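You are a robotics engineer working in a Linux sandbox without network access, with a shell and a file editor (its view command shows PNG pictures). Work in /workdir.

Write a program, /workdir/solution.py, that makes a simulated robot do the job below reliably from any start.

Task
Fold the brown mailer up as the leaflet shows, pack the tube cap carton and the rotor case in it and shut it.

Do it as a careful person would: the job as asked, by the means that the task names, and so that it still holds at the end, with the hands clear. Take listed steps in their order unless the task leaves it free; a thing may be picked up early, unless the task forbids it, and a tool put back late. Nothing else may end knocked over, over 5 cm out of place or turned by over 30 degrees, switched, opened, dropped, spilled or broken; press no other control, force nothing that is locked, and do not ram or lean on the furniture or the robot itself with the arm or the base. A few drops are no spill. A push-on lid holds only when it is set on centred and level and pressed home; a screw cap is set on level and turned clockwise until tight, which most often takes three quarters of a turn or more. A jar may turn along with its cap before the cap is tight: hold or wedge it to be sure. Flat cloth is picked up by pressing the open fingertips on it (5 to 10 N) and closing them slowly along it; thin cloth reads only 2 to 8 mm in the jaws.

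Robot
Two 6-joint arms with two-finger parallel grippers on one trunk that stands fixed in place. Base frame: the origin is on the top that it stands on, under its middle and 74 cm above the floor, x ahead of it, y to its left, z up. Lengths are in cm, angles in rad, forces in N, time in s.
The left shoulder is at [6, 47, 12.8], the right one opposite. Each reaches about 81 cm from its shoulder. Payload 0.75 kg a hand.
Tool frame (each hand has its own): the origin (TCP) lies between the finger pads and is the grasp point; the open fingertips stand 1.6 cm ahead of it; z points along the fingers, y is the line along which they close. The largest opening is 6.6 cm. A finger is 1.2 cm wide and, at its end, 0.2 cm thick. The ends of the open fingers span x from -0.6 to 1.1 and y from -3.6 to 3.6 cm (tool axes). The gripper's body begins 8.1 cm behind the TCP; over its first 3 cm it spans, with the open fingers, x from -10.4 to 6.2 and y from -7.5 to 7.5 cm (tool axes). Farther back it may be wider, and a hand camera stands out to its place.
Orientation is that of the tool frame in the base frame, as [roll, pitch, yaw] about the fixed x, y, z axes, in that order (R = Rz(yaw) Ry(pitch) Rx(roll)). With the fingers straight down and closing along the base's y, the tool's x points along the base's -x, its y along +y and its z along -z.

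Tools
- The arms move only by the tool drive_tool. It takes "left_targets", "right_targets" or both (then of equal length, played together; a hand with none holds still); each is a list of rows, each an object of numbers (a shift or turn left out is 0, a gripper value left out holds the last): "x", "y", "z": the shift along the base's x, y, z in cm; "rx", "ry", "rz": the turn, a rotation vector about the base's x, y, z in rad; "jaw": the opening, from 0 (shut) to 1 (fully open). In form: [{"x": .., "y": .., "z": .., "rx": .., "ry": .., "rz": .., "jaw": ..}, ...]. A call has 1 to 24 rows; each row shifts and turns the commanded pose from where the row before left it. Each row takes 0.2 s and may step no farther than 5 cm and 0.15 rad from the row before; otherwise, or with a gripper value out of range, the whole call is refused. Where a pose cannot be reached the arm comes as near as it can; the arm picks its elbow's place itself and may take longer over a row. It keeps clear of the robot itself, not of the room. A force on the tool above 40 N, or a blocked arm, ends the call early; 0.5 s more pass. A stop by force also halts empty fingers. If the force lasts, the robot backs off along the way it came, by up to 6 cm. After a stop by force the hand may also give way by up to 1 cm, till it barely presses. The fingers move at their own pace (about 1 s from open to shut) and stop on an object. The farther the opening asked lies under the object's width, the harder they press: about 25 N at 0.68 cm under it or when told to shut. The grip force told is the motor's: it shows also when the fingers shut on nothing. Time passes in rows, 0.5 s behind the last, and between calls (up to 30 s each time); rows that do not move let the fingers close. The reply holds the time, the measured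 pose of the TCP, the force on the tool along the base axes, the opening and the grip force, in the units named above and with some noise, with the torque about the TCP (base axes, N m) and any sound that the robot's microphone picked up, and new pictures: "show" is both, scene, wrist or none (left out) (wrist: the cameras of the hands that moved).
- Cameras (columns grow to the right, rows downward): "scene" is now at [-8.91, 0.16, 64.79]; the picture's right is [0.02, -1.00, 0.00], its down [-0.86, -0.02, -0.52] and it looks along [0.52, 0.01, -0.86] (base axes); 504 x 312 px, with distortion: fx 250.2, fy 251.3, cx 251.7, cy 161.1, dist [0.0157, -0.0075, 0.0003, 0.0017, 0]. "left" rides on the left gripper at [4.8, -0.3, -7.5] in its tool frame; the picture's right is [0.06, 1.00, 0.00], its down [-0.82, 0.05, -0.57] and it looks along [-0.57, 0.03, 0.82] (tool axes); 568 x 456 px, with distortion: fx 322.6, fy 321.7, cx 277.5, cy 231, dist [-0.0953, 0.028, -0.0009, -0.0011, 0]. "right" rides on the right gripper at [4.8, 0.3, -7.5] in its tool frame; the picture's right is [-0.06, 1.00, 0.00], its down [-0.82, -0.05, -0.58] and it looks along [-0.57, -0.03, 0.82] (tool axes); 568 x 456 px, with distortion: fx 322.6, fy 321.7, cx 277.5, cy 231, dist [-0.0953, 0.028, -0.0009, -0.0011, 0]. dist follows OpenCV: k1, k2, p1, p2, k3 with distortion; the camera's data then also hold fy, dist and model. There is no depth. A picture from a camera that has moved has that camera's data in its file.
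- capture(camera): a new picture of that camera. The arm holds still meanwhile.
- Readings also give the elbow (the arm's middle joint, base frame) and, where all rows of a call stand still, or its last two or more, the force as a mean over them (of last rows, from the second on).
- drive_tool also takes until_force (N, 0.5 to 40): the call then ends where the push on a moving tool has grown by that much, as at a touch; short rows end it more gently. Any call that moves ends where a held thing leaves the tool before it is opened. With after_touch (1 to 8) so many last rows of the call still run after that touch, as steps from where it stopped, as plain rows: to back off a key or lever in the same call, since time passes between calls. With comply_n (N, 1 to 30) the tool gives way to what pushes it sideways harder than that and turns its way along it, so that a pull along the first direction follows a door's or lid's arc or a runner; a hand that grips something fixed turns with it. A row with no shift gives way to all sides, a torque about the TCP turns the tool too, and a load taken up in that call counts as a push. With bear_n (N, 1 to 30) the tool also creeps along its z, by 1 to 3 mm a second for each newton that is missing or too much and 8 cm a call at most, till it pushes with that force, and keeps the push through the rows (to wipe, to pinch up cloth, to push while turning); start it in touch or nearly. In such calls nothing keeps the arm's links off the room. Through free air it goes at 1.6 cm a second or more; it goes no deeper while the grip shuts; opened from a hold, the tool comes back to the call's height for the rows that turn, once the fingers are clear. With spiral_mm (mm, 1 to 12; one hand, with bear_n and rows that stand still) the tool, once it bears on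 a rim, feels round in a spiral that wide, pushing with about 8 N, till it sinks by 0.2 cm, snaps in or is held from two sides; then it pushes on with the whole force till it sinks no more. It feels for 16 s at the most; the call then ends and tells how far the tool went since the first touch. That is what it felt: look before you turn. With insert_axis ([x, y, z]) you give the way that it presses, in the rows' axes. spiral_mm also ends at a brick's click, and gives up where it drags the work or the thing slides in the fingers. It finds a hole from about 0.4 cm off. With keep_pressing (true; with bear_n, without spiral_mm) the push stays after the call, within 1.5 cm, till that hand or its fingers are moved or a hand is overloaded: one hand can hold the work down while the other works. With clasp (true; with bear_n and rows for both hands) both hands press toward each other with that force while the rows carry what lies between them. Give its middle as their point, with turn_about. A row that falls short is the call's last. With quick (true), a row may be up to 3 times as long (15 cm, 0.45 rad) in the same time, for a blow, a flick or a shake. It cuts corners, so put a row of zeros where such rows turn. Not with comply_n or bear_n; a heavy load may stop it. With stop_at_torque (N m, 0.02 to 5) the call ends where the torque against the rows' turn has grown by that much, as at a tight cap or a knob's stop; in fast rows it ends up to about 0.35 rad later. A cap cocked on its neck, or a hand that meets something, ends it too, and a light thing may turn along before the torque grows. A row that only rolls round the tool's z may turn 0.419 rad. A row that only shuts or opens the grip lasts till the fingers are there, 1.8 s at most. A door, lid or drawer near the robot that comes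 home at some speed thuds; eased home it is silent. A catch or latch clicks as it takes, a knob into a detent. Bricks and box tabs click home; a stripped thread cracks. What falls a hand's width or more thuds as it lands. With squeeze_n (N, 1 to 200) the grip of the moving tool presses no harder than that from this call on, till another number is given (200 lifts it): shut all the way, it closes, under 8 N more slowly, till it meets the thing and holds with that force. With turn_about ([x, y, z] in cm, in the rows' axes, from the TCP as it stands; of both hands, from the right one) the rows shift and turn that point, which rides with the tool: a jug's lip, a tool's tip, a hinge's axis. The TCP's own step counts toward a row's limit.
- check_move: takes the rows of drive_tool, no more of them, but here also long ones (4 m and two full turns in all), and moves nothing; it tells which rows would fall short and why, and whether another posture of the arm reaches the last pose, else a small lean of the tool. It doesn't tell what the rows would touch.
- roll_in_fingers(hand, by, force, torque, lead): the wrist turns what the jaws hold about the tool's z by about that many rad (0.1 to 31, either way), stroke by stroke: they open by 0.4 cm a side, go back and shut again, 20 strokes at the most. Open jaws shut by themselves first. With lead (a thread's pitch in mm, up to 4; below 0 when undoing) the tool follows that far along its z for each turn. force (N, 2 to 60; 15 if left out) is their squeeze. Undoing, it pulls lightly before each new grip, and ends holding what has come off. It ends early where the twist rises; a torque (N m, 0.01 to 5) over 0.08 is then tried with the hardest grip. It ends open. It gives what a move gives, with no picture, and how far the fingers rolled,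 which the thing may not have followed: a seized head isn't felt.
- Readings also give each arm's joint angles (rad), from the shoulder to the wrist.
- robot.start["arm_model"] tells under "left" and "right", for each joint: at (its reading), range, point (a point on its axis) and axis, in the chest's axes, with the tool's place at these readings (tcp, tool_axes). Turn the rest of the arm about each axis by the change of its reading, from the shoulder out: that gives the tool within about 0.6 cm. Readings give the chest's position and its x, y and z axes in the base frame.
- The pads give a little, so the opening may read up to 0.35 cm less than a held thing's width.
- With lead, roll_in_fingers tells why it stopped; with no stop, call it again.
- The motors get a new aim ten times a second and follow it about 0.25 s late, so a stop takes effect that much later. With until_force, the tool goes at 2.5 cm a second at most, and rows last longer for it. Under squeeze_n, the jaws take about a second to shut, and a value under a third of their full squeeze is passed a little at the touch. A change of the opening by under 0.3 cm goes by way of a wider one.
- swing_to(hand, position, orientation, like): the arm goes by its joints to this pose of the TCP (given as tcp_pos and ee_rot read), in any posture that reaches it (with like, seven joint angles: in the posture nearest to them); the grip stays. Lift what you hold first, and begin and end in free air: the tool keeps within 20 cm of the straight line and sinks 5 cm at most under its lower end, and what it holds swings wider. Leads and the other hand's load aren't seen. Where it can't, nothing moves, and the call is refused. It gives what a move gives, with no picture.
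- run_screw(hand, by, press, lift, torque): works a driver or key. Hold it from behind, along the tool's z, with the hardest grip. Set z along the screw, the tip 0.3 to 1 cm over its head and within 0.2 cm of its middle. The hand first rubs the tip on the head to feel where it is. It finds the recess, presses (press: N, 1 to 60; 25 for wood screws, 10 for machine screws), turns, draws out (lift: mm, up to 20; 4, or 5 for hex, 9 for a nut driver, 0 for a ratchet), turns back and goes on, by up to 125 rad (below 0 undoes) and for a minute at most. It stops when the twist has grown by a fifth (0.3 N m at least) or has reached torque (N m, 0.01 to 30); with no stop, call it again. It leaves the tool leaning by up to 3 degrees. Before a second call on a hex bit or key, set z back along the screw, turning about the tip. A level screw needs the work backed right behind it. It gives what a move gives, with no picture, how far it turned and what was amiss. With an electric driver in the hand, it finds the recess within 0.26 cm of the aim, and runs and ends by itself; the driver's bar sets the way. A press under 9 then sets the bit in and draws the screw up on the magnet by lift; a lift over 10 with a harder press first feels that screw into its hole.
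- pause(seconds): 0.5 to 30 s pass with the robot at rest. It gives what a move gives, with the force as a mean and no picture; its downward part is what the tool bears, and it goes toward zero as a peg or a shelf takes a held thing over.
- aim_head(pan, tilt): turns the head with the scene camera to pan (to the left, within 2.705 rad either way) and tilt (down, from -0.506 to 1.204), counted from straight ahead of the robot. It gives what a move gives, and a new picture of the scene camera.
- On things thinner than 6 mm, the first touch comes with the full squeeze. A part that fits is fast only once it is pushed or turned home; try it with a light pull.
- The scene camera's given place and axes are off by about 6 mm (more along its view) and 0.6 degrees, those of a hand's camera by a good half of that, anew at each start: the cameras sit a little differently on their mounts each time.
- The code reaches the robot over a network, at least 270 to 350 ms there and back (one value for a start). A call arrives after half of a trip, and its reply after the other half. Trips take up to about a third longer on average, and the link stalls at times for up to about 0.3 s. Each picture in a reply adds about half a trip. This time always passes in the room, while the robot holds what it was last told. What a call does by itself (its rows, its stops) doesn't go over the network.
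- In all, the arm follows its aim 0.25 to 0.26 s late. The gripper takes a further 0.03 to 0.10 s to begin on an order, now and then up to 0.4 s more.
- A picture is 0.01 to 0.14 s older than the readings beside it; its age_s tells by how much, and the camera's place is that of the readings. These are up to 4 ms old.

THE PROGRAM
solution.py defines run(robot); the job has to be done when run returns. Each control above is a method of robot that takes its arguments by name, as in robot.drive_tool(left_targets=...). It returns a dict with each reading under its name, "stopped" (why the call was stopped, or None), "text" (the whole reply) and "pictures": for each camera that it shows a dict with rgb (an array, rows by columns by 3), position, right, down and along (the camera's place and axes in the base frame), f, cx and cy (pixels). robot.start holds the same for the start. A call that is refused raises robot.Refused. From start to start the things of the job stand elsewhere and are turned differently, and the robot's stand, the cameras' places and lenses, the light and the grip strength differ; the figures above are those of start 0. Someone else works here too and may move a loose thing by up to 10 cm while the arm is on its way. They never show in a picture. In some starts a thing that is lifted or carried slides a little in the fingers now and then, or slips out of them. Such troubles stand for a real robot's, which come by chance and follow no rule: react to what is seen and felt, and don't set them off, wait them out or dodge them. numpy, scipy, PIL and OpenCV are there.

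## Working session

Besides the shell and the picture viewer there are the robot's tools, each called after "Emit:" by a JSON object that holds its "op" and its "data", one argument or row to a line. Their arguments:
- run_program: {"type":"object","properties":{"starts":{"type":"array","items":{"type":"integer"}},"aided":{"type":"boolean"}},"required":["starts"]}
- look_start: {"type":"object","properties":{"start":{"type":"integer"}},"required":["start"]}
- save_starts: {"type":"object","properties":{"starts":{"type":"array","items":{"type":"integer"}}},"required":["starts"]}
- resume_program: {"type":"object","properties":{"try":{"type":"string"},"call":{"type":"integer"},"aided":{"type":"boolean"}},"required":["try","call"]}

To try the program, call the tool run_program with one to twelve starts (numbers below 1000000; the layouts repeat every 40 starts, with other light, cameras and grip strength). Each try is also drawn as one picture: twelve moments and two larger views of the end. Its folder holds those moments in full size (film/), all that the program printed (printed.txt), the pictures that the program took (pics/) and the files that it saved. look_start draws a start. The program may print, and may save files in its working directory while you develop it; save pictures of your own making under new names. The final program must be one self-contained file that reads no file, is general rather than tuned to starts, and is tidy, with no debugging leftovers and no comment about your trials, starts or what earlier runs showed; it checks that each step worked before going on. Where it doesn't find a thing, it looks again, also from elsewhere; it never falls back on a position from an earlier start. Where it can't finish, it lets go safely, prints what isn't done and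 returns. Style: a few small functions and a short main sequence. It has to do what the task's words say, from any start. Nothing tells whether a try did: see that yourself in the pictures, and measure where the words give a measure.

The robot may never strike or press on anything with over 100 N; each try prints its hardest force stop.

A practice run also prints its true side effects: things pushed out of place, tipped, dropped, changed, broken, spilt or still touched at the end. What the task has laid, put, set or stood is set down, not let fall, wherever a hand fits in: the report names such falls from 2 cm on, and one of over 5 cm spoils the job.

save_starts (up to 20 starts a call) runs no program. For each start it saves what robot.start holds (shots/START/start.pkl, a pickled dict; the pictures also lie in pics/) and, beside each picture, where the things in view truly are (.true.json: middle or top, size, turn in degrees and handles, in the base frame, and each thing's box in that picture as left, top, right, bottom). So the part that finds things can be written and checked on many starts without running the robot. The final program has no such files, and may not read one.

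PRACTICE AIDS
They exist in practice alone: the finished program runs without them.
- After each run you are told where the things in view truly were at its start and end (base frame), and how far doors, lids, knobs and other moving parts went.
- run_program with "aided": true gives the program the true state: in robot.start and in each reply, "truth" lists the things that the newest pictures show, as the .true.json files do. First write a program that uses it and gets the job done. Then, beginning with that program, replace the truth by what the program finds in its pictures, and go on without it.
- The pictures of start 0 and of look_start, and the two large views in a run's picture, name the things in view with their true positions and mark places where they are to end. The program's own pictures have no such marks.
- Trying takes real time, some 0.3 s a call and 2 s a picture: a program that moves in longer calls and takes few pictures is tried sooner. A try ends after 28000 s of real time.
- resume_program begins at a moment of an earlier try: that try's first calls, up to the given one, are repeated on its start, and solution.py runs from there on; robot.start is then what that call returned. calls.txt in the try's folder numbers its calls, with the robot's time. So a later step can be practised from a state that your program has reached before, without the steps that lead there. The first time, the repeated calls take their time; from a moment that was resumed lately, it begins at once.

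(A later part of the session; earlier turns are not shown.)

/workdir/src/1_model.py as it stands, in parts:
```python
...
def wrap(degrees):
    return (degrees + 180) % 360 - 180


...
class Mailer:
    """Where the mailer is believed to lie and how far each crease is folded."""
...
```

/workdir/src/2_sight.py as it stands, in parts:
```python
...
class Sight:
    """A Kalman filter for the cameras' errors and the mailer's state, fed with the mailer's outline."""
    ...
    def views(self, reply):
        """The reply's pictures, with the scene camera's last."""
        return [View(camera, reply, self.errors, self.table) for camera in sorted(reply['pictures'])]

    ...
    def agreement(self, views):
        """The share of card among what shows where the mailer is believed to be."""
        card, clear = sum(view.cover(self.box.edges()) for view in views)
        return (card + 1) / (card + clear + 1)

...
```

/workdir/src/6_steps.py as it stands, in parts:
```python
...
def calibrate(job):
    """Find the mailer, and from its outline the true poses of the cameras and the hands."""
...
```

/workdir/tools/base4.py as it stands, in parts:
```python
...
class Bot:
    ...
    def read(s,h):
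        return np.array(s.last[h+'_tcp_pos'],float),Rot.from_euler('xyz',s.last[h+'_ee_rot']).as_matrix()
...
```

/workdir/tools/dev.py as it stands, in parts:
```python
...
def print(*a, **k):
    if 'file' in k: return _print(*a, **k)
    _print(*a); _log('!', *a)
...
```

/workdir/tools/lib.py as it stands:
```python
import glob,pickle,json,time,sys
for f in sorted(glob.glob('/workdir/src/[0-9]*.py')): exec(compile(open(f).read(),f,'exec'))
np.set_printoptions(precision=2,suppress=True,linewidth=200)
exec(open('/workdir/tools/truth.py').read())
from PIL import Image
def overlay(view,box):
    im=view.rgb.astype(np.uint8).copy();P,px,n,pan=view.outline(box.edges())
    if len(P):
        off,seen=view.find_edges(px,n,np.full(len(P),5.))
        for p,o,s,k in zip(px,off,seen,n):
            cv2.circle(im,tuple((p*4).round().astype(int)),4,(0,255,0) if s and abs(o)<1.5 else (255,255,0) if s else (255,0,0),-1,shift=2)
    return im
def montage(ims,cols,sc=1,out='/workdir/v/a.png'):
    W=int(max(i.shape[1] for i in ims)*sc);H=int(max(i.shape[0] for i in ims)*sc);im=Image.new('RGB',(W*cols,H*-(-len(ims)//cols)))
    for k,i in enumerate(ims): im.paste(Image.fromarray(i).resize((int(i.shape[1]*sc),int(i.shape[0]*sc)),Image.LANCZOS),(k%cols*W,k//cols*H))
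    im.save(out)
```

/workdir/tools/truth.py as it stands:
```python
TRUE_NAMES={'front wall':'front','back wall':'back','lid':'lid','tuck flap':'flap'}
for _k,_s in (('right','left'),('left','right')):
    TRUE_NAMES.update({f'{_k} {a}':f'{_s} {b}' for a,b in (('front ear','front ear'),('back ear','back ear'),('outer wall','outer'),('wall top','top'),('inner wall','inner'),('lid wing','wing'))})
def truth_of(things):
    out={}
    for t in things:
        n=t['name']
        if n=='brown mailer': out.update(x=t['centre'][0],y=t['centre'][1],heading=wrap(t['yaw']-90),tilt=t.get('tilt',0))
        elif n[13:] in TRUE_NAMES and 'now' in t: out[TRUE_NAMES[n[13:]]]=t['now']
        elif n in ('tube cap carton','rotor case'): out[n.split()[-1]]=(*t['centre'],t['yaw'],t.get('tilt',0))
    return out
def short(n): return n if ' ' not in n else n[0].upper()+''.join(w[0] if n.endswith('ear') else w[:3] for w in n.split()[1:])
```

Emit:
{"op": "run_program", "data": {
  "starts": [37,15,8,2],
  "aided": true
}}

```text
start 37: the program ran to its end; ended at 116 s after 28 calls; force stops 0; side effects: none; picture: runs/060_start37/film.png
truly, at the start (base frame, cm): brown mailer middle [22.7, 2.4, 0.2], turned 95.0 degrees; tube cap carton middle [18.8, 30.3, 0.9], turned 23.0 degrees; brown mailer inside top [22.3, 2.3, 0.3], turned 95.0 degrees; rotor case middle [18.2, -29.6, 0.9], turned 30.0 degrees; brown mailer left wall top middle [24.0, -12.2, 0.2], turned to -0.0 degrees (shut 90.0, open 0.0); brown mailer left outer wall middle [23.7, -8.9, 0.2], turned to -0.0 degrees (shut 90.0, open 0.0); brown mailer left inner wall middle [24.3, -15.3, 0.2], turned to -0.0 degrees (shut 90.0, open 0.0); brown mailer left front ear middle [31.6, -7.1,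 0.2], turned to -0.0 degrees (shut 90.0, open 0.0); brown mailer left back ear middle [15.7, -8.6, 0.2], turned to 0.0 degrees (shut 90.0, open 0.0); brown mailer front wall middle [30.7, 3.1, 0.2], turned to 0.0 degrees (shut 90.0, open 0.0); brown mailer right front ear middle [29.7, 13.3, 0.2], turned to -0.0 degrees (shut 90.0, open 0.0); brown mailer back wall middle [14.6, 1.6, 0.2], turned to -0.0 degrees (shut 90.0, open 0.0); brown mailer right outer wall middle [21.7, 13.6, 0.2], turned to -0.0 degrees (shut 90.0, open 0.0); brown mailer right wall top middle [21.4, 16.9, 0.2], turned to -0.0 degrees (shut 90.0, open 0.0); brown mailer right inner wall middle [21.1, 20.1, 0.2], turned to -0.0 degrees (shut 90.0, open 0.0); brown mailer left lid wing middle [7.6, -8.4, 0.2], turned to 0.0 degrees (shut 90.0, open 0.0)
truly, at the end (base frame, cm): brown mailer middle [22.7, 2.4, 0.2], turned 95.0 degrees; tube cap carton middle [18.8, 30.3, 0.9], turned 23.0 degrees; brown mailer inside top [22.3, 2.3, 0.3], turned 95.0 degrees; rotor case middle [18.2, -29.6, 0.9], turned 30.0 degrees; brown mailer right inner wall middle [21.1, 20.1, 0.2], turned to -0.0 degrees (shut 90.0, open 0.0); brown mailer right wall top middle [21.4, 16.9, 0.2], turned to -0.0 degrees (shut 90.0, open 0.0); brown mailer left inner wall middle [24.3, -15.3, 0.2], turned to -0.0 degrees (shut 90.0, open 0.0); brown mailer right outer wall middle [21.7, 13.6, 0.2], turned to -0.0 degrees (shut 90.0, open 0.0); brown mailer right front ear middle [29.7, 13.3, 0.2], turned to -0.0 degrees (shut 90.0, open 0.0); brown mailer left wall top middle [24.0, -12.2, 0.2], turned to -0.0 degrees (shut 90.0, open 0.0); brown mailer left outer wall middle [23.7, -8.9, 0.2], turned to -0.0 degrees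 (shut 90.0, open 0.0); brown mailer right back ear middle [13.8, 11.8, 0.2], turned to 0.0 degrees (shut 90.0, open 0.0); brown mailer left front ear middle [31.6, -7.1, 0.2], turned to -0.0 degrees (shut 90.0, open 0.0); brown mailer left back ear middle [15.7, -8.6, 0.2], turned to 0.0 degrees (shut 90.0, open 0.0); brown mailer front wall middle [30.7, 3.1, 0.2], turned to 0.0 degrees (shut 90.0, open 0.0); brown mailer left lid wing middle [7.6, -8.4, 0.2], turned to 0.0 degrees (shut 90.0, open 0.0)
truly, parts that move: brown mailer left wall top turns from 90 (shut) to 0 (open) degrees: -0 at the start, -0 to -0 on the way, -0 at the end; brown mailer left outer wall turns from 90 (shut) to 0 (open) degrees: -0 at the start, -0 to -0 on the way, -0 at the end; brown mailer left inner wall turns from 90 (shut) to 0 (open) degrees: -0 at the start, -0 to -0 on the way, -0 at the end; brown mailer left front ear turns from 90 (shut) to 0 (open) degrees: -0 at the start, -0 to -0 on the way, -0 at the end; brown mailer left back ear turns from 90 (shut) to 0 (open) degrees: 0 at the start, 0 to 0 on the way, 0 at the end; brown mailer front wall turns from 90 (shut) to 0 (open) degrees: 0 at the start, 0 to 0 on the way, 0 at the end; brown mailer right front ear turns from 90 (shut) to 0 (open) degrees: -0 at the start, -0 to -0 on the way, -0 at the end; brown mailer back wall turns from 90 (shut) to 0 (open) degrees: -0 at the start, -0 to -0 on the way, -0 at the end
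Stopped: the flat mailer was not found. Not done: make_room (carton), make_room (case), crease_inner_wall (left), crease_inner_wall (right), crease_front_wall (right), fold_front_wall (right), crease_wing (left), fold_back_wall (left), fold_ears (left), fold_ears (right), raise_side (left), roll_side (left), raise_side (right), roll_side (right), fold_flap (left), fold_wing (left), fold_wing (right), pack (carton), pack (case), shut_lid (right)

start 15: the program ran to its end; ended at 513 s after 168 calls; force stops 0; side effects: none; picture: runs/060_start15/film.png
truly, at the start (base frame, cm): brown mailer middle [13.2, -3.3, 0.2], turned -97.0 degrees; tube cap carton middle [31.1, -34.8, 0.9], turned -127.0 degrees; brown mailer inside top [13.6, -3.3, 0.3], turned -97.0 degrees; rotor case middle [15.2, 27.9, 0.9], turned -37.0 degrees; brown mailer left lid wing middle [30.2, 4.0, 0.2], turned to 0.0 degrees (shut 90.0, open 0.0); mailer leaflet middle [51.1, 1.3, 13.3], turned -92.0 degrees; brown mailer left back ear middle [22.3, 5.9, 0.2], turned to 0.0 degrees (shut 90.0, open 0.0); brown mailer right lid wing middle [28.0, -14.5, 0.2], turned to 0.0 degrees (shut 90.0, open 0.0); brown mailer lid middle [29.1, -5.3, 0.2], turned to -0.0 degrees (shut 90.0, open 0.0); brown mailer tuck flap middle [36.6, -6.2, 0.2], turned to -0.0 degrees (shut 90.0, open 0.0); brown mailer left inner wall middle [15.3, 14.4, 0.2], turned to -0.0 degrees (shut 90.0, open 0.0); brown mailer right back ear middle [19.8, -14.4, 0.2], turned to 0.0 degrees (shut 90.0, open 0.0); brown mailer left wall top middle [14.9, 11.2, 0.2], turned to -0.0 degrees (shut 90.0, open 0.0); brown mailer left outer wall middle [14.5, 7.9, 0.2], turned to -0.0 degrees (shut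 90.0, open 0.0); brown mailer back wall middle [21.2, -4.3, 0.2], turned to -0.0 degrees (shut 90.0, open 0.0); brown mailer right outer wall middle [11.8, -14.5, 0.2], turned to -0.0 degrees (shut 90.0, open 0.0)
truly, at the end (base frame, cm): brown mailer middle [16.2, 1.1, 0.2], turned -130.0 degrees; tube cap carton middle [31.1, -34.8, 0.9], turned -127.0 degrees; brown mailer inside top [16.5, 0.9, 0.3], turned -130.0 degrees; rotor case middle [15.2, 27.9, 0.9], turned -37.0 degrees; brown mailer right lid wing middle [22.4, -16.4, 0.2], turned to 0.3 degrees (shut 90.0, open 0.0); brown mailer left inner wall middle [27.6, 14.7, 0.2], turned to -0.0 degrees (shut 90.0, open 0.0); brown mailer tuck flap middle [34.2, -14.1, 0.2], turned to -0.0 degrees (shut 90.0, open 0.0); brown mailer left wall top middle [25.6, 12.3, 0.2], turned to -0.0 degrees (shut 90.0, open 0.0); brown mailer lid middle [28.4, -9.2, 0.2], turned to 0.0 degrees (shut 90.0, open 0.0); brown mailer left outer wall middle [23.5, 9.8, 0.2], turned to 0.1 degrees (shut 90.0, open 0.0); brown mailer left front ear middle [16.7, 14.1, 0.2], turned to 0.0 degrees (shut 90.0, open 0.0); brown mailer right back ear middle [15.7, -11.8, 0.2], turned to 0.1 degrees (shut 90.0, open 0.0); brown mailer left back ear middle [28.9, 3.8, 0.2], turned to 0.1 degrees (shut 90.0, open 0.0); brown mailer back wall middle [22.4, -4.1, 0.2], turned to 0.0 degrees (shut 90.0, open 0.0); brown mailer left lid wing middle [34.5, -2.1, 0.2], turned to 0.1 degrees (shut 90.0, open 0.0); mailer leaflet middle [51.1, 1.3, 13.3], turned -92.0 degrees
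truly, parts that move: brown mailer left lid wing turns from 90 (shut) to 0 (open) degrees: 0 at the start, 0 to 0.1 on the way, 0.1 at the end; brown mailer left back ear turns from 90 (shut) to 0 (open) degrees: 0 at the start, 0 to 0.1 on the way, 0.1 at the end; brown mailer right lid wing turns from 90 (shut) to 0 (open) degrees: 0 at the start, 0 to 0.4 on the way, 0.3 at the end; brown mailer lid turns from 90 (shut) to 0 (open) degrees: -0 at the start, -0 to 0.1 on the way, 0 at the end; brown mailer tuck flap turns from 90 (shut) to 0 (open) degrees: -0 at the start, -0 to -0 on the way, -0 at the end; brown mailer left inner wall turns from 90 (shut) to 0 (open) degrees: -0 at the start, -0 to -0 on the way, -0 at the end; brown mailer right back ear turns from 90 (shut) to 0 (open) degrees: 0 at the start, 0 to 0.1 on the way, 0.1 at the end; brown mailer left wall top turns from 90 (shut) to 0 (open) degrees: -0 at the start, -0 to -0 on the way, -0 at the end
crease_inner_wall (left): the mailer does not come to its place.
crease_inner_wall (left): the mailer does not come to its place.
crease_inner_wall (left): the mailer does not come to its place.
Stopped: crease_inner_wall (left) failed three times. Not done: crease_inner_wall (left), crease_inner_wall (right), crease_front_wall (right), fold_front_wall (right), crease_wing (left), fold_back_wall (left), fold_ears (left), fold_ears (right), raise_side (left), roll_side (left), raise_side (right), roll_side (right), fold_flap (left), fold_wing (left), fold_wing (right), pack (carton), pack (case), shut_lid (right)

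start 8: the program ran to its end; ended at 516 s after 171 calls; force stops 0; side effects: none; picture: runs/060_start8/film.png
truly, at the start (base frame, cm): brown mailer middle [15.4, 2.5, 0.2], turned 126.0 degrees; tube cap carton middle [13.7, 34.7, 0.9], turned -112.0 degrees; brown mailer inside top [15.1, 2.3, 0.3], turned 126.0 degrees; rotor case middle [14.6, -25.7, 0.9], turned -44.0 degrees; brown mailer left front ear middle [27.9, -1.1, 0.2], turned to -0.0 degrees (shut 90.0, open 0.0); brown mailer left inner wall middle [25.8, -11.9, 0.2], turned to -0.0 degrees (shut 90.0, open 0.0); brown mailer left wall top middle [23.9, -9.3, 0.2], turned to -0.0 degrees (shut 90.0, open 0.0); brown mailer left outer wall middle [22.0, -6.6, 0.2], turned to -0.0 degrees (shut 90.0, open 0.0); brown mailer front wall middle [22.0, 7.2, 0.2], turned to 0.0 degrees (shut 90.0, open 0.0); brown mailer left back ear middle [15.0, -10.4, 0.2], turned to 0.0 degrees (shut 90.0, open 0.0); brown mailer back wall middle [8.8, -2.2, 0.2], turned to -0.0 degrees (shut 90.0, open 0.0); brown mailer right front ear middle [15.9, 15.5, 0.2], turned to -0.0 degrees (shut 90.0, open 0.0); brown mailer left lid wing middle [7.8, -14.4, 0.2], turned to 0.0 degrees (shut 90.0, open 0.0); brown mailer right outer wall middle [8.8, 11.7, 0.2], turned to -0.0 degrees (shut 90.0, open 0.0); brown mailer lid middle [2.4, -6.8, 0.2], turned to -0.0 degrees (shut 90.0, open 0.0); brown mailer right wall top middle [6.9, 14.4, 0.2], turned to -0.0 degrees (shut 90.0, open 0.0)
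truly, at the end (base frame, cm): brown mailer middle [22.4, 0.3, 0.2], turned 107.0 degrees; tube cap carton middle [13.7, 34.7, 0.9], turned -112.0 degrees; brown mailer inside top [22.0, 0.1, 0.3], turned 107.0 degrees; rotor case middle [13.1, -27.9, 0.9], turned 0.0 degrees; brown mailer left inner wall middle [27.5, -16.8, 0.2], turned to 0.0 degrees (shut 90.0, open 0.0); brown mailer left wall top middle [26.6, -13.7, 0.2], turned to 0.0 degrees (shut 90.0, open 0.0); brown mailer right front ear middle [27.1, 12.4, 0.2], turned to 0.0 degrees (shut 90.0, open 0.0); brown mailer left outer wall middle [25.6, -10.6, 0.2], turned to 0.0 degrees (shut 90.0, open 0.0); brown mailer right inner wall middle [17.3, 17.3, 0.2], turned to -0.0 degrees (shut 90.0, open 0.0); brown mailer right wall top middle [18.2, 14.2, 0.2], turned to -0.0 degrees (shut 90.0, open 0.0); brown mailer left back ear middle [17.7, -11.8, 0.2], turned to 0.3 degrees (shut 90.0, open 0.0); brown mailer right outer wall middle [19.1, 11.1, 0.2], turned to 0.0 degrees (shut 90.0, open 0.0); brown mailer left front ear middle [32.9, -7.3, 0.2], turned to 0.2 degrees (shut 90.0, open 0.0); brown mailer left lid wing middle [9.7, -13.3, 0.2], turned to 0.2 degrees (shut 90.0, open 0.0); brown mailer front wall middle [30.1, 2.6, 0.2], turned to 0.2 degrees (shut 90.0, open 0.0); brown mailer right back ear middle [11.8, 7.8, 0.2], turned to 0.0 degrees (shut 90.0, open 0.0)
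truly, parts that move: brown mailer left front ear turns from 90 (shut) to 0 (open) degrees: -0 at the start, -0 to 0.2 on the way, 0.2 at the end; brown mailer left inner wall turns from 90 (shut) to 0 (open) degrees: -0 at the start, -0 to -0 on the way, 0 at the end; brown mailer left wall top turns from 90 (shut) to 0 (open) degrees: -0 at the start, -0 to -0 on the way, 0 at the end; brown mailer left outer wall turns from 90 (shut) to 0 (open) degrees: -0 at the start, -0 to 0.1 on the way, 0 at the end; brown mailer front wall turns from 90 (shut) to 0 (open) degrees: 0 at the start, 0 to 0.2 on the way, 0.2 at the end; brown mailer left back ear turns from 90 (shut) to 0 (open) degrees: 0 at the start, 0 to 0.4 on the way, 0.3 at the end; brown mailer back wall turns from 90 (shut) to 0 (open) degrees: -0 at the start, -0 to 0.1 on the way, -0 at the end; brown mailer right front ear turns from 90 (shut) to 0 (open) degrees: -0 at the start, -0 to -0 on the way, 0 at the end
crease_inner_wall (left): the mailer does not come to its place.
crease_inner_wall (left): the mailer does not come to its place.
crease_inner_wall (left): the mailer does not come to its place.
Stopped: crease_inner_wall (left) failed three times. Not done: crease_inner_wall (left), crease_inner_wall (right), crease_front_wall (right), fold_front_wall (right), crease_wing (left), fold_back_wall (left), fold_ears (left), fold_ears (right), raise_side (left), roll_side (left), raise_side (right), roll_side (right), fold_flap (left), fold_wing (left), fold_wing (right), pack (carton), pack (case), shut_lid (right)

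start 2: the program ran to its end; ended at 119 s after 28 calls; force stops 0; side effects: none; picture: runs/060_start2/film.png
truly, at the start (base frame, cm): brown mailer middle [22.2, -1.8, 0.2], turned 88.0 degrees; tube cap carton middle [18.8, 25.7, 0.9], turned 65.0 degrees; brown mailer inside top [21.8, -1.8, 0.3], turned 88.0 degrees; rotor case middle [32.5, -26.9, 0.9], turned -149.0 degrees; brown mailer left front ear middle [29.8, -12.3, 0.2], turned to -0.0 degrees (shut 90.0, open 0.0); brown mailer front wall middle [30.3, -2.1, 0.2], turned to 0.0 degrees (shut 90.0, open 0.0); brown mailer left outer wall middle [21.8, -13.1, 0.2], turned to -0.0 degrees (shut 90.0, open 0.0); brown mailer left wall top middle [21.6, -16.4, 0.2], turned to -0.0 degrees (shut 90.0, open 0.0); brown mailer right front ear middle [30.6, 8.1, 0.2], turned to -0.0 degrees (shut 90.0, open 0.0); brown mailer left inner wall middle [21.5, -19.6, 0.2], turned to -0.0 degrees (shut 90.0, open 0.0); brown mailer right inner wall middle [22.9, 16.0, 0.2], turned to -0.0 degrees (shut 90.0, open 0.0); brown mailer right wall top middle [22.8, 12.8, 0.2], turned to -0.0 degrees (shut 90.0, open 0.0); brown mailer right outer wall middle [22.7, 9.5, 0.2], turned to -0.0 degrees (shut 90.0, open 0.0); brown mailer left back ear middle [13.9, -11.7, 0.2], turned to 0.0 degrees (shut 90.0, open 0.0); brown mailer back wall middle [14.1, -1.5, 0.2], turned to -0.0 degrees (shut 90.0, open 0.0); brown mailer right back ear middle [14.7, 8.8, 0.2], turned to 0.0 degrees (shut 90.0, open 0.0)
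truly, at the end (base frame, cm): brown mailer middle [22.2, -1.8, 0.2], turned 88.0 degrees; tube cap carton middle [18.8, 25.7, 0.9], turned 65.0 degrees; brown mailer inside top [21.8, -1.8, 0.3], turned 88.0 degrees; rotor case middle [32.5, -26.9, 0.9], turned -149.0 degrees; brown mailer left inner wall middle [21.5, -19.6, 0.2], turned to -0.0 degrees (shut 90.0, open 0.0); brown mailer left wall top middle [21.6, -16.4, 0.2], turned to -0.0 degrees (shut 90.0, open 0.0); brown mailer right inner wall middle [22.9, 16.0, 0.2], turned to -0.0 degrees (shut 90.0, open 0.0); brown mailer left outer wall middle [21.8, -13.1, 0.2], turned to -0.0 degrees (shut 90.0, open 0.0); brown mailer left front ear middle [29.8, -12.3, 0.2], turned to -0.0 degrees (shut 90.0, open 0.0); brown mailer right wall top middle [22.8, 12.8, 0.2], turned to -0.0 degrees (shut 90.0, open 0.0); brown mailer right outer wall middle [22.7, 9.5, 0.2], turned to -0.0 degrees (shut 90.0, open 0.0); brown mailer left back ear middle [13.9, -11.7, 0.2], turned to 0.0 degrees (shut 90.0, open 0.0); brown mailer right front ear middle [30.6, 8.1, 0.2], turned to -0.0 degrees (shut 90.0, open 0.0); brown mailer right back ear middle [14.7, 8.8, 0.2], turned to 0.0 degrees (shut 90.0, open 0.0); brown mailer front wall middle [30.3, -2.1, 0.2], turned to 0.0 degrees (shut 90.0, open 0.0); brown mailer left lid wing middle [5.8, -10.5, 0.2], turned to 0.0 degrees (shut 90.0, open 0.0)
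truly, parts that move: brown mailer left front ear turns from 90 (shut) to 0 (open) degrees: -0 at the start, -0 to -0 on the way, -0 at the end; brown mailer front wall turns from 90 (shut) to 0 (open) degrees: 0 at the start, 0 to 0 on the way, 0 at the end; brown mailer left outer wall turns from 90 (shut) to 0 (open) degrees: -0 at the start, -0 to -0 on the way, -0 at the end; brown mailer left wall top turns from 90 (shut) to 0 (open) degrees: -0 at the start, -0 to -0 on the way, -0 at the end; brown mailer right front ear turns from 90 (shut) to 0 (open) degrees: -0 at the start, -0 to -0 on the way, -0 at the end; brown mailer left inner wall turns from 90 (shut) to 0 (open) degrees: -0 at the start, -0 to -0 on the way, -0 at the end; brown mailer right inner wall turns from 90 (shut) to 0 (open) degrees: -0 at the start, -0 to -0 on the way, -0 at the end; brown mailer right wall top turns from 90 (shut) to 0 (open) degrees: -0 at the start, -0 to -0 on the way, -0 at the end
Stopped: the flat mailer was not found. Not done: make_room (carton), make_room (case), crease_inner_wall (left), crease_inner_wall (right), crease_front_wall (right), fold_front_wall (right), crease_wing (left), fold_back_wall (left), fold_ears (left), fold_ears (right), raise_side (left), roll_side (left), raise_side (right), roll_side (right), fold_flap (left), fold_wing (left), fold_wing (right), pack (carton), pack (case), shut_lid (right)
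```

```bash
cd /workdir && for d in $(ls -d runs/* | tail -4); do echo $d; grep -E '^==|^!|offsets' $d/log.txt; done
```

```text
runs/060_start15
   offsets [-0.23  0.48 -0.99 -0.78  2.29 -3.05] [ 0.57  0.98 -0.71 -2.64  0.17 -1.28]
== 0 make_room carton from call 12 t=45 clock 00:48:17
== 1 make_room case from call 14 t=50 clock 00:48:27
== 2 crease_inner_wall left from call 16 t=54 clock 00:48:37
! crease_inner_wall (left): the mailer does not come to its place.
! crease_inner_wall (left): the mailer does not come to its place.
! crease_inner_wall (left): the mailer does not come to its place.
! Stopped: crease_inner_wall (left) failed three times. Not done: crease_inner_wall (left), crease_inner_wall (right), crease_front_wall (right), fold_front_wall (right), crease_wing (left), fold_back_wall (left), fold_ears (left), fold_ears (right), raise_side (left), roll_side (left), raise_side (right), roll_side (right), fold_flap (left), fold_wing (left), fold_wing (right), pack (carton), pack (case), shut_lid (right)
== end 01:05:57
runs/060_start2
! Stopped: the flat mailer was not found. Not done: make_room (carton), make_room (case), crease_inner_wall (left), crease_inner_wall (right), crease_front_wall (right), fold_front_wall (right), crease_wing (left), fold_back_wall (left), fold_ears (left), fold_ears (right), raise_side (left), roll_side (left), raise_side (right), roll_side (right), fold_flap (left), fold_wing (left), fold_wing (right), pack (carton), pack (case), shut_lid (right)
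== end 00:50:38
runs/060_start37
! Stopped: the flat mailer was not found. Not done: make_room (carton), make_room (case), crease_inner_wall (left), crease_inner_wall (right), crease_front_wall (right), fold_front_wall (right), crease_wing (left), fold_back_wall (left), fold_ears (left), fold_ears (right), raise_side (left), roll_side (left), raise_side (right), roll_side (right), fold_flap (left), fold_wing (left), fold_wing (right), pack (carton), pack (case), shut_lid (right)
== end 00:50:35
runs/060_start8
   offsets [ 1.15  0.51 -0.9  -1.61 -1.19 -2.35] [ 0.69  0.76 -0.59 -3.2   1.17  3.42]
== 0 make_room carton from call 12 t=46 clock 00:48:19
== 1 make_room case from call 14 t=50 clock 00:48:29
== 2 crease_inner_wall left from call 25 t=81 clock 00:49:33
! crease_inner_wall (left): the mailer does not come to its place.
! crease_inner_wall (left): the mailer does not come to its place.
! crease_inner_wall (left): the mailer does not come to its place.
! Stopped: crease_inner_wall (left) failed three times. Not done: crease_inner_wall (left), crease_inner_wall (right), crease_front_wall (right), fold_front_wall (right), crease_wing (left), fold_back_wall (left), fold_ears (left), fold_ears (right), raise_side (left), roll_side (left), raise_side (right), roll_side (right), fold_flap (left), fold_wing (left), fold_wing (right), pack (carton), pack (case), shut_lid (right)
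== end 01:05:13
```

```bash
cd /workdir; sed -n 13,75p runs/060_start8/log.txt | cut -c1-170; echo; sed -n 20,50p runs/060_start15/log.txt | cut -c1-170
```

```text
   #9 follow 0.91 at 15.7,2.3,35 agree 0.91 clear 226 err 0.31,-0.21,-0.9
   offsets [ 1.15  0.51 -0.9  -1.61 -1.19 -2.35] [ 0.69  0.76 -0.59 -3.2   1.17  3.42]
== 0 make_room carton from call 12 t=46 clock 00:48:19
13 48s look_from<find_item l[21.6 7.7 19. ] lag[-0. -0. 0.1] F3 w6.60 r[-2.5 -26.7 19. ] lag[0.1 0. 0.2] F2 w6.60 
   item carton left 0.50 [  2.1   0.1   0.  109.3] err -11.62,-34.58,41 z0.9 tilt 0
   item carton right 0.53 [13.9 35.4  0.  62.9] err 0.18,0.70,-5 z0.9 tilt 0
   item carton scene 0.83 [14.6 34.5  0.  67.8] err 0.90,-0.22,-0 z0.9 tilt 0
14 50s look_from<survey l[21.6 7.7 19. ] lag[0. -0. 0.1] F4 w6.60 r[-2.5 -26.7 19. ] lag[0.1 -0. 0.2] F2 w6.60 
   #11 follow 0.91 at 15.7,2.3,35 agree 0.91 clear 224 err 0.34,-0.22,-0.8
== 1 make_room case from call 14 t=50 clock 00:48:29
15 52s look_from<find_item l[21.6 7.7 19. ] lag[0. -0.1 0.1] F3 w6.60 r[-2.6 -26.7 19. ] lag[0.1 0. 0.3] F3 w6.60 
   item case left 0.43 [ 14.9 -23.6   0.  162.6] err 0.32,2.10,27 z0.9 tilt 0
   item case right -0.00 [ -3.7   0.4   0.  106.3] err -18.32,26.10,-30 z0.9 tilt 0
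   item case scene 0.96 [ 14.8 -25.9   0.  136.9] err 0.16,-0.18,1 z0.9 tilt 0
16 54s look_from<find_item l[21.6 7.7 19. ] lag[0. -0.1 0.2] F2 w6.60 r[-2.6 -26.7 19. ] lag[0.1 0. 0.3] F2 w6.60 
   item carton left 0.46 [  1.8   0.3   0.  113.2] err -11.86,-34.38,45 z0.9 tilt 0
   item carton right 0.52 [13.9 34.8  0.  17.4] err 0.18,0.06,-51 z0.9 tilt 0
   item carton scene 0.89 [14.5 34.5  0.  66.8] err 0.78,-0.22,-1 z0.9 tilt 0
17 60s pick<make_room r[-17. -22.5 9.6] lag[0. -0. -0.] F4 w6.60 
   item case right 1.00 [ 14.6 -25.8   0.  -43.6] err -0.04,-0.10,0 z0.9 tilt 0
18 63s pick<make_room r[-17.1 -22.3 0.6] lag[-0. -0. -0.] F3 w6.60 
19 66s grip<pick r[-17.1 -22.3 0.6] lag[-0.1 0. -0.1] F4 w4.32 
20 67s pick<make_room r[-17.1 -22.3 3.6] lag[0. -0. -0.1] F5 w4.32 
21 69s carry_low<make_room r[-19.7 -23.2 3.7] lag[0.1 -0.1 -0. ] F4 w4.32 
22 72s put<make_room r[-19.7 -23.2 0.7] lag[-0. 0.1 -0.1] F7 w4.32 
23 74s put<make_room r[-19.7 -23.1 0.5] lag[-0.1 -0. -0.1] F2 w5.12 
24 77s put<make_room r[-19.7 -23.2 11.7] lag[0. -0. -0.] F3 w5.12 
25 81s look_from<survey l[21.6 7.7 19. ] lag[-0. -0.1 0.5] F2 w6.60 r[-2.6 -26.7 19. ] lag[-0. 0.1 0.1] F5 w6.60 
   #16 follow 0.91 at 15.7,2.3,35 agree 0.91 clear 220 err 0.32,-0.20,-0.8
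== 2 crease_inner_wall left from call 25 t=81 clock 00:49:33
26 86s approach<hold r[-1.5 -0. 7.3] lag[0. 0.2 0.1] F8 w5.51 
   #17 glance 0.97 at 15.5,2.4,36 agree 0.98 clear 11 err 0.07,-0.14,-0.4
27 88s hold<square_up r[-1.5 -0. 0.3] lag[-0. -0.1 -0.2] F17 w5.48 
28 92s slide<drag r[-1.5 -0. 0.3] lag[0.4 -0.2 -0.2] F7 w5.51 
29 94s slide<drag r[-1.5 -0. 0.3] lag[0.1 -0.1 -0.2] F6 w5.48 
30 96s release<square_up r[0.6 -0.7 11.8] lag[0.1 -0.1 -0.2] F3 w5.51 
31 101s look_from<survey l[6.6 21.2 19. ] lag[0.1 -0.1 0.6] F0 w6.60 r[6.6 -20.8 19. ] lag[-0.1 -0. -0.1] F6 w6.60 
   #18 follow 0.80 at 22.6,1.0,22 agree 0.94 clear 159 err 0.32,-0.14,-0.5
32 106s approach<hold r[-1.5 0. 7.3] lag[-0. 0.2 0. ] F9 w5.51 
   #19 glance 0.97 at 22.4,0.9,23 agree 0.98 clear 11 err 0.09,-0.18,-0.3
33 109s hold<square_up r[-1.5 -0. 0.3] lag[-0.1 -0. -0.3] F16 w5.45 
34 111s slide<drag r[-1.5 0. 0.3] lag[-0.7 -0.8 -0.1] F13 w5.54 
35 112s slide<drag r[-1.5 0. 0.3] lag[-0.6 -0.7 -0.2] F9 w5.45 
36 114s slide<drag r[-1.5 0. 0.3] lag[0. 0. -0.2] F9 w5.48 
37 117s release<square_up r[0.6 -0.4 11.8] lag[-0.1 0.1 -0. ] F3 w5.51 
38 121s look_from<survey l[7.6 21.7 19. ] lag[0. -0.1 0.6] F1 w6.60 r[7.6 -20.3 19. ] lag[-0. 0.1 0. ] F4 w6.60 
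   #20 follow 0.80 at 22.6,0.3,22 agree 0.94 clear 156 err 0.28,-0.14,-0.2
39 126s approach<hold r[-1.5 -0. 7.3] lag[-0. 0.2 -0. ] F9 w5.51 
   #21 glance 0.97 at 22.3,0.2,22 agree 0.98 clear 11 err 0.04,-0.16,0.1
40 129s hold<square_up r[-1.5 -0. 0.3] lag[0. -0. -0.3] F17 w5.45 
41 131s slide<drag r[-1.5 0. 0.3] lag[-0.5 -0.5 -0.2] F9 w5.45 
42 133s slide<drag r[-1.5 0. 0.3] lag[-0.3 -0.2 -0.2] F8 w5.45 
43 134s slide<drag r[-1.5 0. 0.3] lag[0. 0. -0.2] F11 w5.45 
44 137s release<square_up r[0.6 -0.4 11.8] lag[0. 0.1 -0.1] F2 w5.51 
45 142s look_from<survey l[7.3 21.2 19. ] lag[0. -0.1 0.6] F1 w6.60 r[7.3 -20.8 19. ] lag[-0. 0.2 -0.1] F5 w6.60 
   #22 follow 0.80 at 22.7,0.4,21 agree 0.94 clear 155 err 0.32,-0.18,-0.7
46 146s approach<hold r[-1.5 0. 7.3] lag[-0.1 0.1 0. ] F9 w5.51 
   #23 glance 0.97 at 22.5,0.4,22 agree 0.98 clear 12 err 0.08,-0.18,-0.5
47 149s hold<square_up r[-1.5 -0. 0.3] lag[-0. -0.1 -0.3] F17 w5.45 
48 152s slide<drag r[-1.5 -0. 0.3] lag[-0.5 -0.6 -0.2] F10 w5.51 
49 153s slide<drag r[-1.5 -0. 0.3] lag[-0.5 -0.5 -0.2] F7 w5.45 
50 155s slide<drag r[-1.5 0. 0.3] lag[0.1 -0. -0.2] F10 w5.48 
51 158s release<square_up r[0.6 -0.4 11.8] lag[0.1 0.1 -0. ] F3 w5.51 

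14 50s look_from<survey l[-12.7 -26. 19. ] lag[-0.2 -0. 0.3] F2 w6.59 r[-17.6 15.7 19. ] lag[-0. -0.1 0.2] F2 w6.59 
   #11 follow 0.97 at 13.4,-3.4,-187 agree 0.97 clear 87 err 0.21,-0.07,0.4
== 1 make_room case from call 14 t=50 clock 00:48:27
15 52s look_from<find_item l[-12.7 -26. 19. ] lag[-0.2 0. 0.3] F3 w6.59 r[-17.5 15.7 19. ] lag[-0. -0.1 0.3] F1 w6.59 
   item case left 0.00 [-1.2 -0.8  0.  35.9] err -16.36,-28.74,73 z0.9 tilt 0
   item case right 0.49 [15.4 27.3  0.   9.6] err 0.20,-0.62,47 z0.9 tilt 0
   item case scene 0.96 [ 15.2  27.8   0.  144.1] err 0.00,-0.14,1 z0.9 tilt 0
16 54s look_from<survey l[-12.7 -26. 19. ] lag[-0.2 0. 0.4] F2 w6.59 r[-17.5 15.7 19. ] lag[-0. -0.1 0.3] F1 w6.59 
   #13 follow 0.97 at 13.4,-3.4,-187 agree 0.97 clear 85 err 0.19,-0.07,0.4
== 2 crease_inner_wall left from call 16 t=54 clock 00:48:37
17 58s approach<hold r[-1.5 -0. 7.3] lag[-0. -0.1 0.1] F7 w5.51 
   #14 glance 0.94 at 13.3,-3.3,173 agree 0.95 clear 29 err 0.08,0.01,0.5
18 61s hold<square_up r[-1.5 0. 0.3] lag[-0. 0.1 -0.1] F17 w5.48 
19 65s slide<drag r[-1.5 0. 0.3] lag[0.3 -1. -0. ] F7 w5.48 
20 67s slide<drag r[-1.5 0. 0.3] lag[0.3 -0.3 -0. ] F5 w5.48 
21 68s slide<drag r[-1.5 0. 0.3] lag[-0.1 0.1 -0.1] F16 w5.44 
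22 71s release<square_up r[-3.3 -1.2 11.9] lag[0. -0.2 0. ] F3 w5.51 
23 76s look_from<survey l[12.8 -22.5 19. ] lag[-0.2 -0.2 0.6] F1 w6.59 r[-25.8 -5.8 19. ] lag[0. 0. 0.] F5 w6.59 
   #15 follow 0.76 at 11.5,-0.2,100 agree 0.80 clear 510 err 1.09,0.71,-68.7
24 80s approach<hold r[-1.5 0. 7.3] lag[0.1 0.1 0. ] F7 w5.51 
   #16 glance 0.85 at 11.1,-0.1,101 agree 0.85 clear 90 err 0.74,0.78,-68.1
25 83s hold<square_up r[-1.5 0. 0.3] lag[-0.1 -0. -0.1] F18 w5.48 
26 88s slide<drag r[-1.5 0. 0.3] lag[-0.3 0.1 -0. ] F9 w5.48 
27 89s slide<drag r[-1.5 0. 0.3] lag[-0.1 -0.1 -0. ] F9 w5.48 
28 92s release<square_up r[-0.9 -2.1 11.9] lag[0. -0.1 -0. ] F3 w5.51 
29 97s look_from<survey l[27.5 4.4 19. ] lag[0.1 -0.2 0.6] F1 w6.59 r[0.3 -27.6 19. ] lag[-0. 0. 0.] F5 w6.59 
   #17 follow 0.73 at 17.1,1.8,62 agree 0.88 clear 302 err 6.47,2.27,-106.2 back=-0(-4)
30 101s approach<hold r[-1.5 -0. 7.3] lag[0.1 0.1 -0.1] F8 w5.51 
   #18 glance 0.95 at 17.0,1.7,63 agree 0.95 clear 31 err 6.40,2.20,-105.4 back=-0(-4)
31 104s hold<square_up r[-1.5 -0. 0.3] lag[-0. 0.1 -0.2] F18 w5.48 
32 108s slide<drag r[-1.5 -0. 0.3] lag[-0.2 -0.7 0. ] F11 w5.55 
```

```bash
cd /workdir && cat > tools/cal1.py <<'E'
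exec(open('/workdir/tools/lib.py').read())
d=glob.glob(f'/workdir/runs/{sys.argv[1]}*')[0];fs=sorted(glob.glob(d+'/snap*.pkl'))[1:8]
box=Mailer();S=Sight(box);snaps=[pickle.load(open(f,'rb')) for f in fs];ims=[]
def shots():
    for s in snaps:
        v=S.views(s['reply']);yield v
        T=truth_of(s['reply']['truth']);print(f"{box['x']-T['x']:.2f} {box['y']-T['y']:.2f} {wrap(box['heading']-T['heading']):.1f}",[round(float(S.agreement([x])),2) for x in v]);ims.extend(overlay(x,box) for x in v)
print(S.calibrate(shots()),np.degrees(S.errors[:6]),np.degrees(S.errors[12:18]))
montage(ims[:3]+ims[-3:],3,.8)
E
python3 tools/cal1.py 060_start2; python3 tools/cal1.py 060_start37
```

```text
-0.38 -0.31 -0.0 [0.91, 0.94, 0.87]
-0.29 -0.32 -0.3 [0.95, 0.96, 0.87]
-0.30 -0.05 -0.1 [0.91, 0.95, 0.87]
-0.40 -0.18 -0.1 [0.9, 0.95, 0.88]
-0.42 -0.18 -0.1 [0.98, 0.98, 0.87]
-0.40 -0.19 -0.2 [0.98, 0.98, 0.87]
-0.39 -0.18 -0.2 [0.92, 0.93, 0.87]
False [-1.48 -0.23  0.05  4.35  1.65 -2.8 ] [ 0.58 -0.1   0.05 -0.9   0.28 -0.13]
0.13 -0.11 -0.0 [0.93, 0.93, 0.88]
0.41 0.01 0.3 [0.95, 0.97, 0.88]
0.28 -0.08 0.3 [0.94, 0.93, 0.88]
0.17 -0.16 0.3 [0.94, 0.92, 0.88]
0.21 -0.14 0.3 [0.98, 0.98, 0.88]
0.30 -0.14 0.3 [0.98, 0.98, 0.87]
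0.29 -0.12 0.3 [0.94, 0.92, 0.88]
False [ 0.41  1.02 -0.78 -2.41  0.11  1.03] [ 0.77  0.8  -0.51 -2.77 -0.2   0.14]
```

View /workdir/v/a.png

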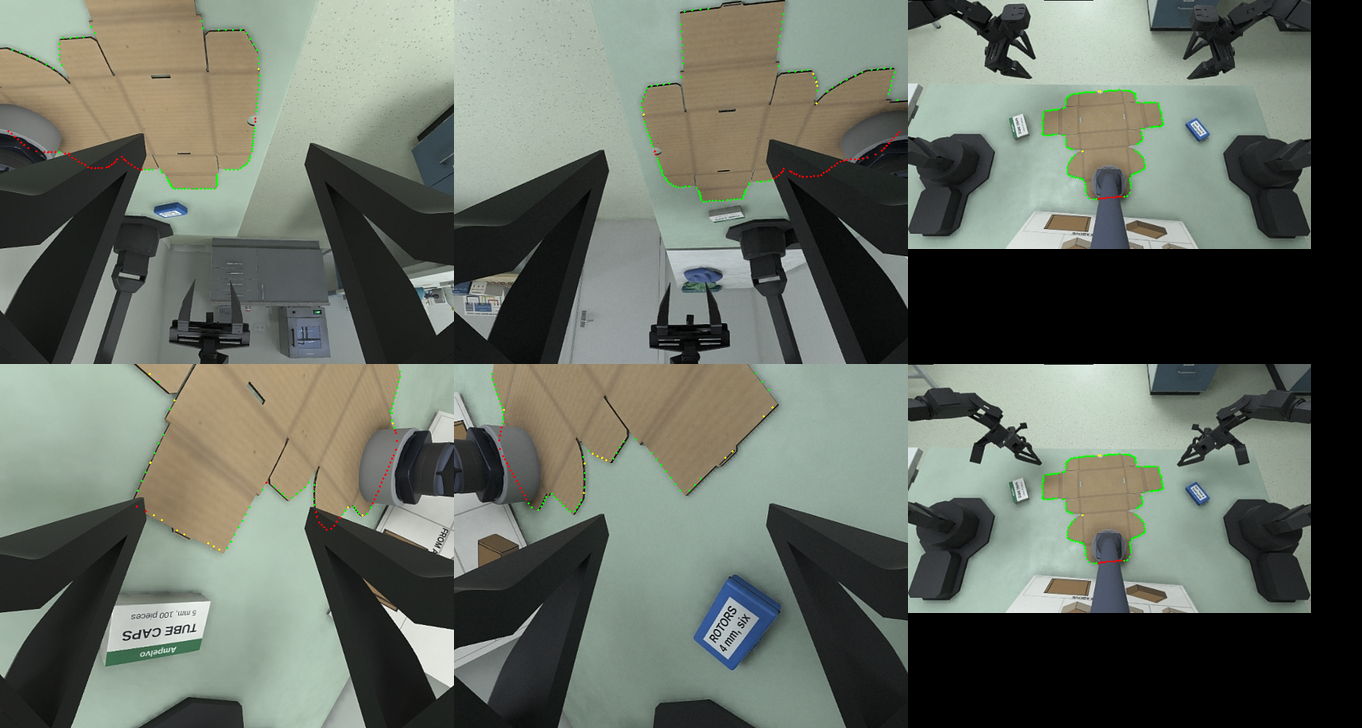

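```bash
cd /workdir && grep -E 'follow' runs/060_start8/log.txt | cut -c1-100 | sed -n 8,30p; grep -E 'follow' runs/060_start15/log.txt | cut -c1-100 | sed -n 4,30p
```

```text
   #26 follow 0.81 at 22.7,0.2,20 agree 0.94 clear 151 err 0.31,-0.17,-0.8
   #28 follow 0.81 at 22.6,0.1,19 agree 0.94 clear 156 err 0.33,-0.19,-0.6
   #30 follow 0.81 at 22.6,0.1,19 agree 0.94 clear 165 err 0.25,-0.18,-0.2
   #31 follow 0.94 at 22.7,0.1,19 agree 0.94 clear 164 err 0.25,-0.17,-0.2
   #33 follow 0.81 at 22.6,0.1,19 agree 0.94 clear 162 err 0.32,-0.14,-0.4
   #35 follow 0.81 at 22.6,0.1,19 agree 0.94 clear 160 err 0.30,-0.15,-0.5
   #37 follow 0.81 at 22.6,0.1,18 agree 0.94 clear 160 err 0.33,-0.14,-0.6
   #39 follow 0.81 at 22.6,0.1,18 agree 0.94 clear 162 err 0.25,-0.15,-0.7
   #41 follow 0.81 at 22.6,0.1,18 agree 0.94 clear 158 err 0.25,-0.22,-0.8
   #43 follow 0.81 at 22.7,0.2,18 agree 0.94 clear 163 err 0.24,-0.21,-0.9
   #45 follow 0.82 at 22.6,0.0,17 agree 0.94 clear 162 err 0.30,-0.15,-0.8
   #46 follow 0.94 at 22.6,0.0,17 agree 0.94 clear 163 err 0.30,-0.16,-0.8
   #48 follow 0.82 at 22.7,0.2,17 agree 0.94 clear 169 err 0.27,-0.20,-0.1
   #50 follow 0.82 at 22.7,-0.0,16 agree 0.93 clear 172 err 0.25,-0.22,-0.5
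   #52 follow 0.82 at 22.6,-0.2,16 agree 0.94 clear 163 err 0.32,-0.16,-0.6
   #54 follow 0.82 at 22.6,0.1,16 agree 0.93 clear 172 err 0.23,-0.24,-0.7
   #56 follow 0.82 at 22.6,0.0,16 agree 0.94 clear 164 err 0.32,-0.18,-0.8
   #58 follow 0.82 at 22.7,0.1,16 agree 0.94 clear 166 err 0.26,-0.19,-0.9
   #60 follow 0.82 at 22.7,0.1,16 agree 0.93 clear 172 err 0.25,-0.24,-0.9
   #61 follow 0.94 at 22.7,0.1,16 agree 0.93 clear 171 err 0.26,-0.24,-0.9
   #15 follow 0.76 at 11.5,-0.2,100 agree 0.80 clear 510 err 1.09,0.71,-68.7
   #17 follow 0.73 at 17.1,1.8,62 agree 0.88 clear 302 err 6.47,2.27,-106.2 back=-0(-4)
   #19 follow 0.73 at 18.8,1.9,45 agree 0.84 clear 402 err 8.98,3.03,-123.4 back=0(-5)
   #21 follow 0.80 at 26.0,-1.8,20 agree 0.87 clear 356 err 11.98,-1.44,-134.3 Rout=0(-5)
   #23 follow 0.78 at 22.7,-1.1,26 agree 0.82 clear 480 err 11.89,-2.30,-128.6 Rout=0(-6) Rtop=-0(-4
   #25 follow 0.74 at 19.8,2.7,11 agree 0.77 clear 571 err 10.62,-1.10,-143.2 Rout=0(-6)
   #27 follow 0.81 at 23.0,-1.1,24 agree 0.83 clear 448 err 11.22,-3.00,-124.5 Rout=0(-9) Rtop=0(-6)
   #28 follow 0.82 at 19.1,1.7,41 agree 0.86 clear 372 err 7.33,-0.22,-107.9
   #30 follow 0.79 at 23.7,1.4,31 agree 0.88 clear 303 err 8.01,-0.05,-112.7 back=0(-5)
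   #32 follow 0.80 at 23.2,0.7,32 agree 0.89 clear 282 err 7.97,-0.07,-111.9 back=0(-6) Rwin=0(-5)
   #34 follow 0.81 at 22.5,0.5,35 agree 0.90 clear 259 err 7.49,-0.14,-108.2 back=0(-6) Rwin=0(-6)
   #36 follow 0.81 at 22.5,0.3,35 agree 0.90 clear 258 err 7.44,-0.22,-108.0 back=0(-6) Lout=0(-4) R
   #38 follow 0.81 at 22.6,0.2,35 agree 0.90 clear 251 err 7.29,-0.02,-108.2 back=0(-6) lid=0(-4) Lo
   #40 follow 0.81 at 23.4,0.8,31 agree 0.90 clear 266 err 7.88,0.27,-111.3 back=0(-5) Lout=0(-6) Rf
   #42 follow 0.81 at 22.3,0.3,35 agree 0.90 clear 247 err 7.18,0.26,-107.0 back=0(-5) lid=-0(-5) Lo
   #43 follow 0.88 at 22.0,-0.0,37 agree 0.90 clear 250 err 6.86,-0.00,-105.3 back=0(-5)
   #45 follow 0.81 at 23.1,1.1,33 agree 0.90 clear 268 err 7.35,0.50,-108.2 back=0(-6) lid=0(-4) Lou
   #47 follow 0.81 at 22.5,0.1,35 agree 0.91 clear 232 err 6.79,0.07,-105.6 back=-0(-6) lid=0(-4) Lo
   #49 follow 0.81 at 22.8,0.7,35 agree 0.90 clear 252 err 6.82,-0.05,-106.3 back=-0(-6) lid=0(-4) L
   #51 follow 0.81 at 23.1,1.2,33 agree 0.90 clear 258 err 7.00,0.22,-106.7 back=0(-6) lid=-0(-5) Lo
   #53 follow 0.81 at 22.8,0.6,34 agree 0.90 clear 246 err 6.81,-0.14,-105.9 back=0(-6) lid=0(-5) Lw
   #55 follow 0.81 at 22.8,0.8,33 agree 0.90 clear 261 err 6.75,-0.17,-106.6 back=0(-6) lid=-0(-5) f
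   #57 follow 0.81 at 22.9,1.0,33 agree 0.90 clear 262 err 6.72,-0.09,-106.6 back=0(-5) lid=0(-5) fl
   #58 follow 0.89 at 23.1,1.1,33 agree 0.89 clear 273 err 6.89,0.02,-107.3 back=0(-6) lid=0(-5) Lou
```

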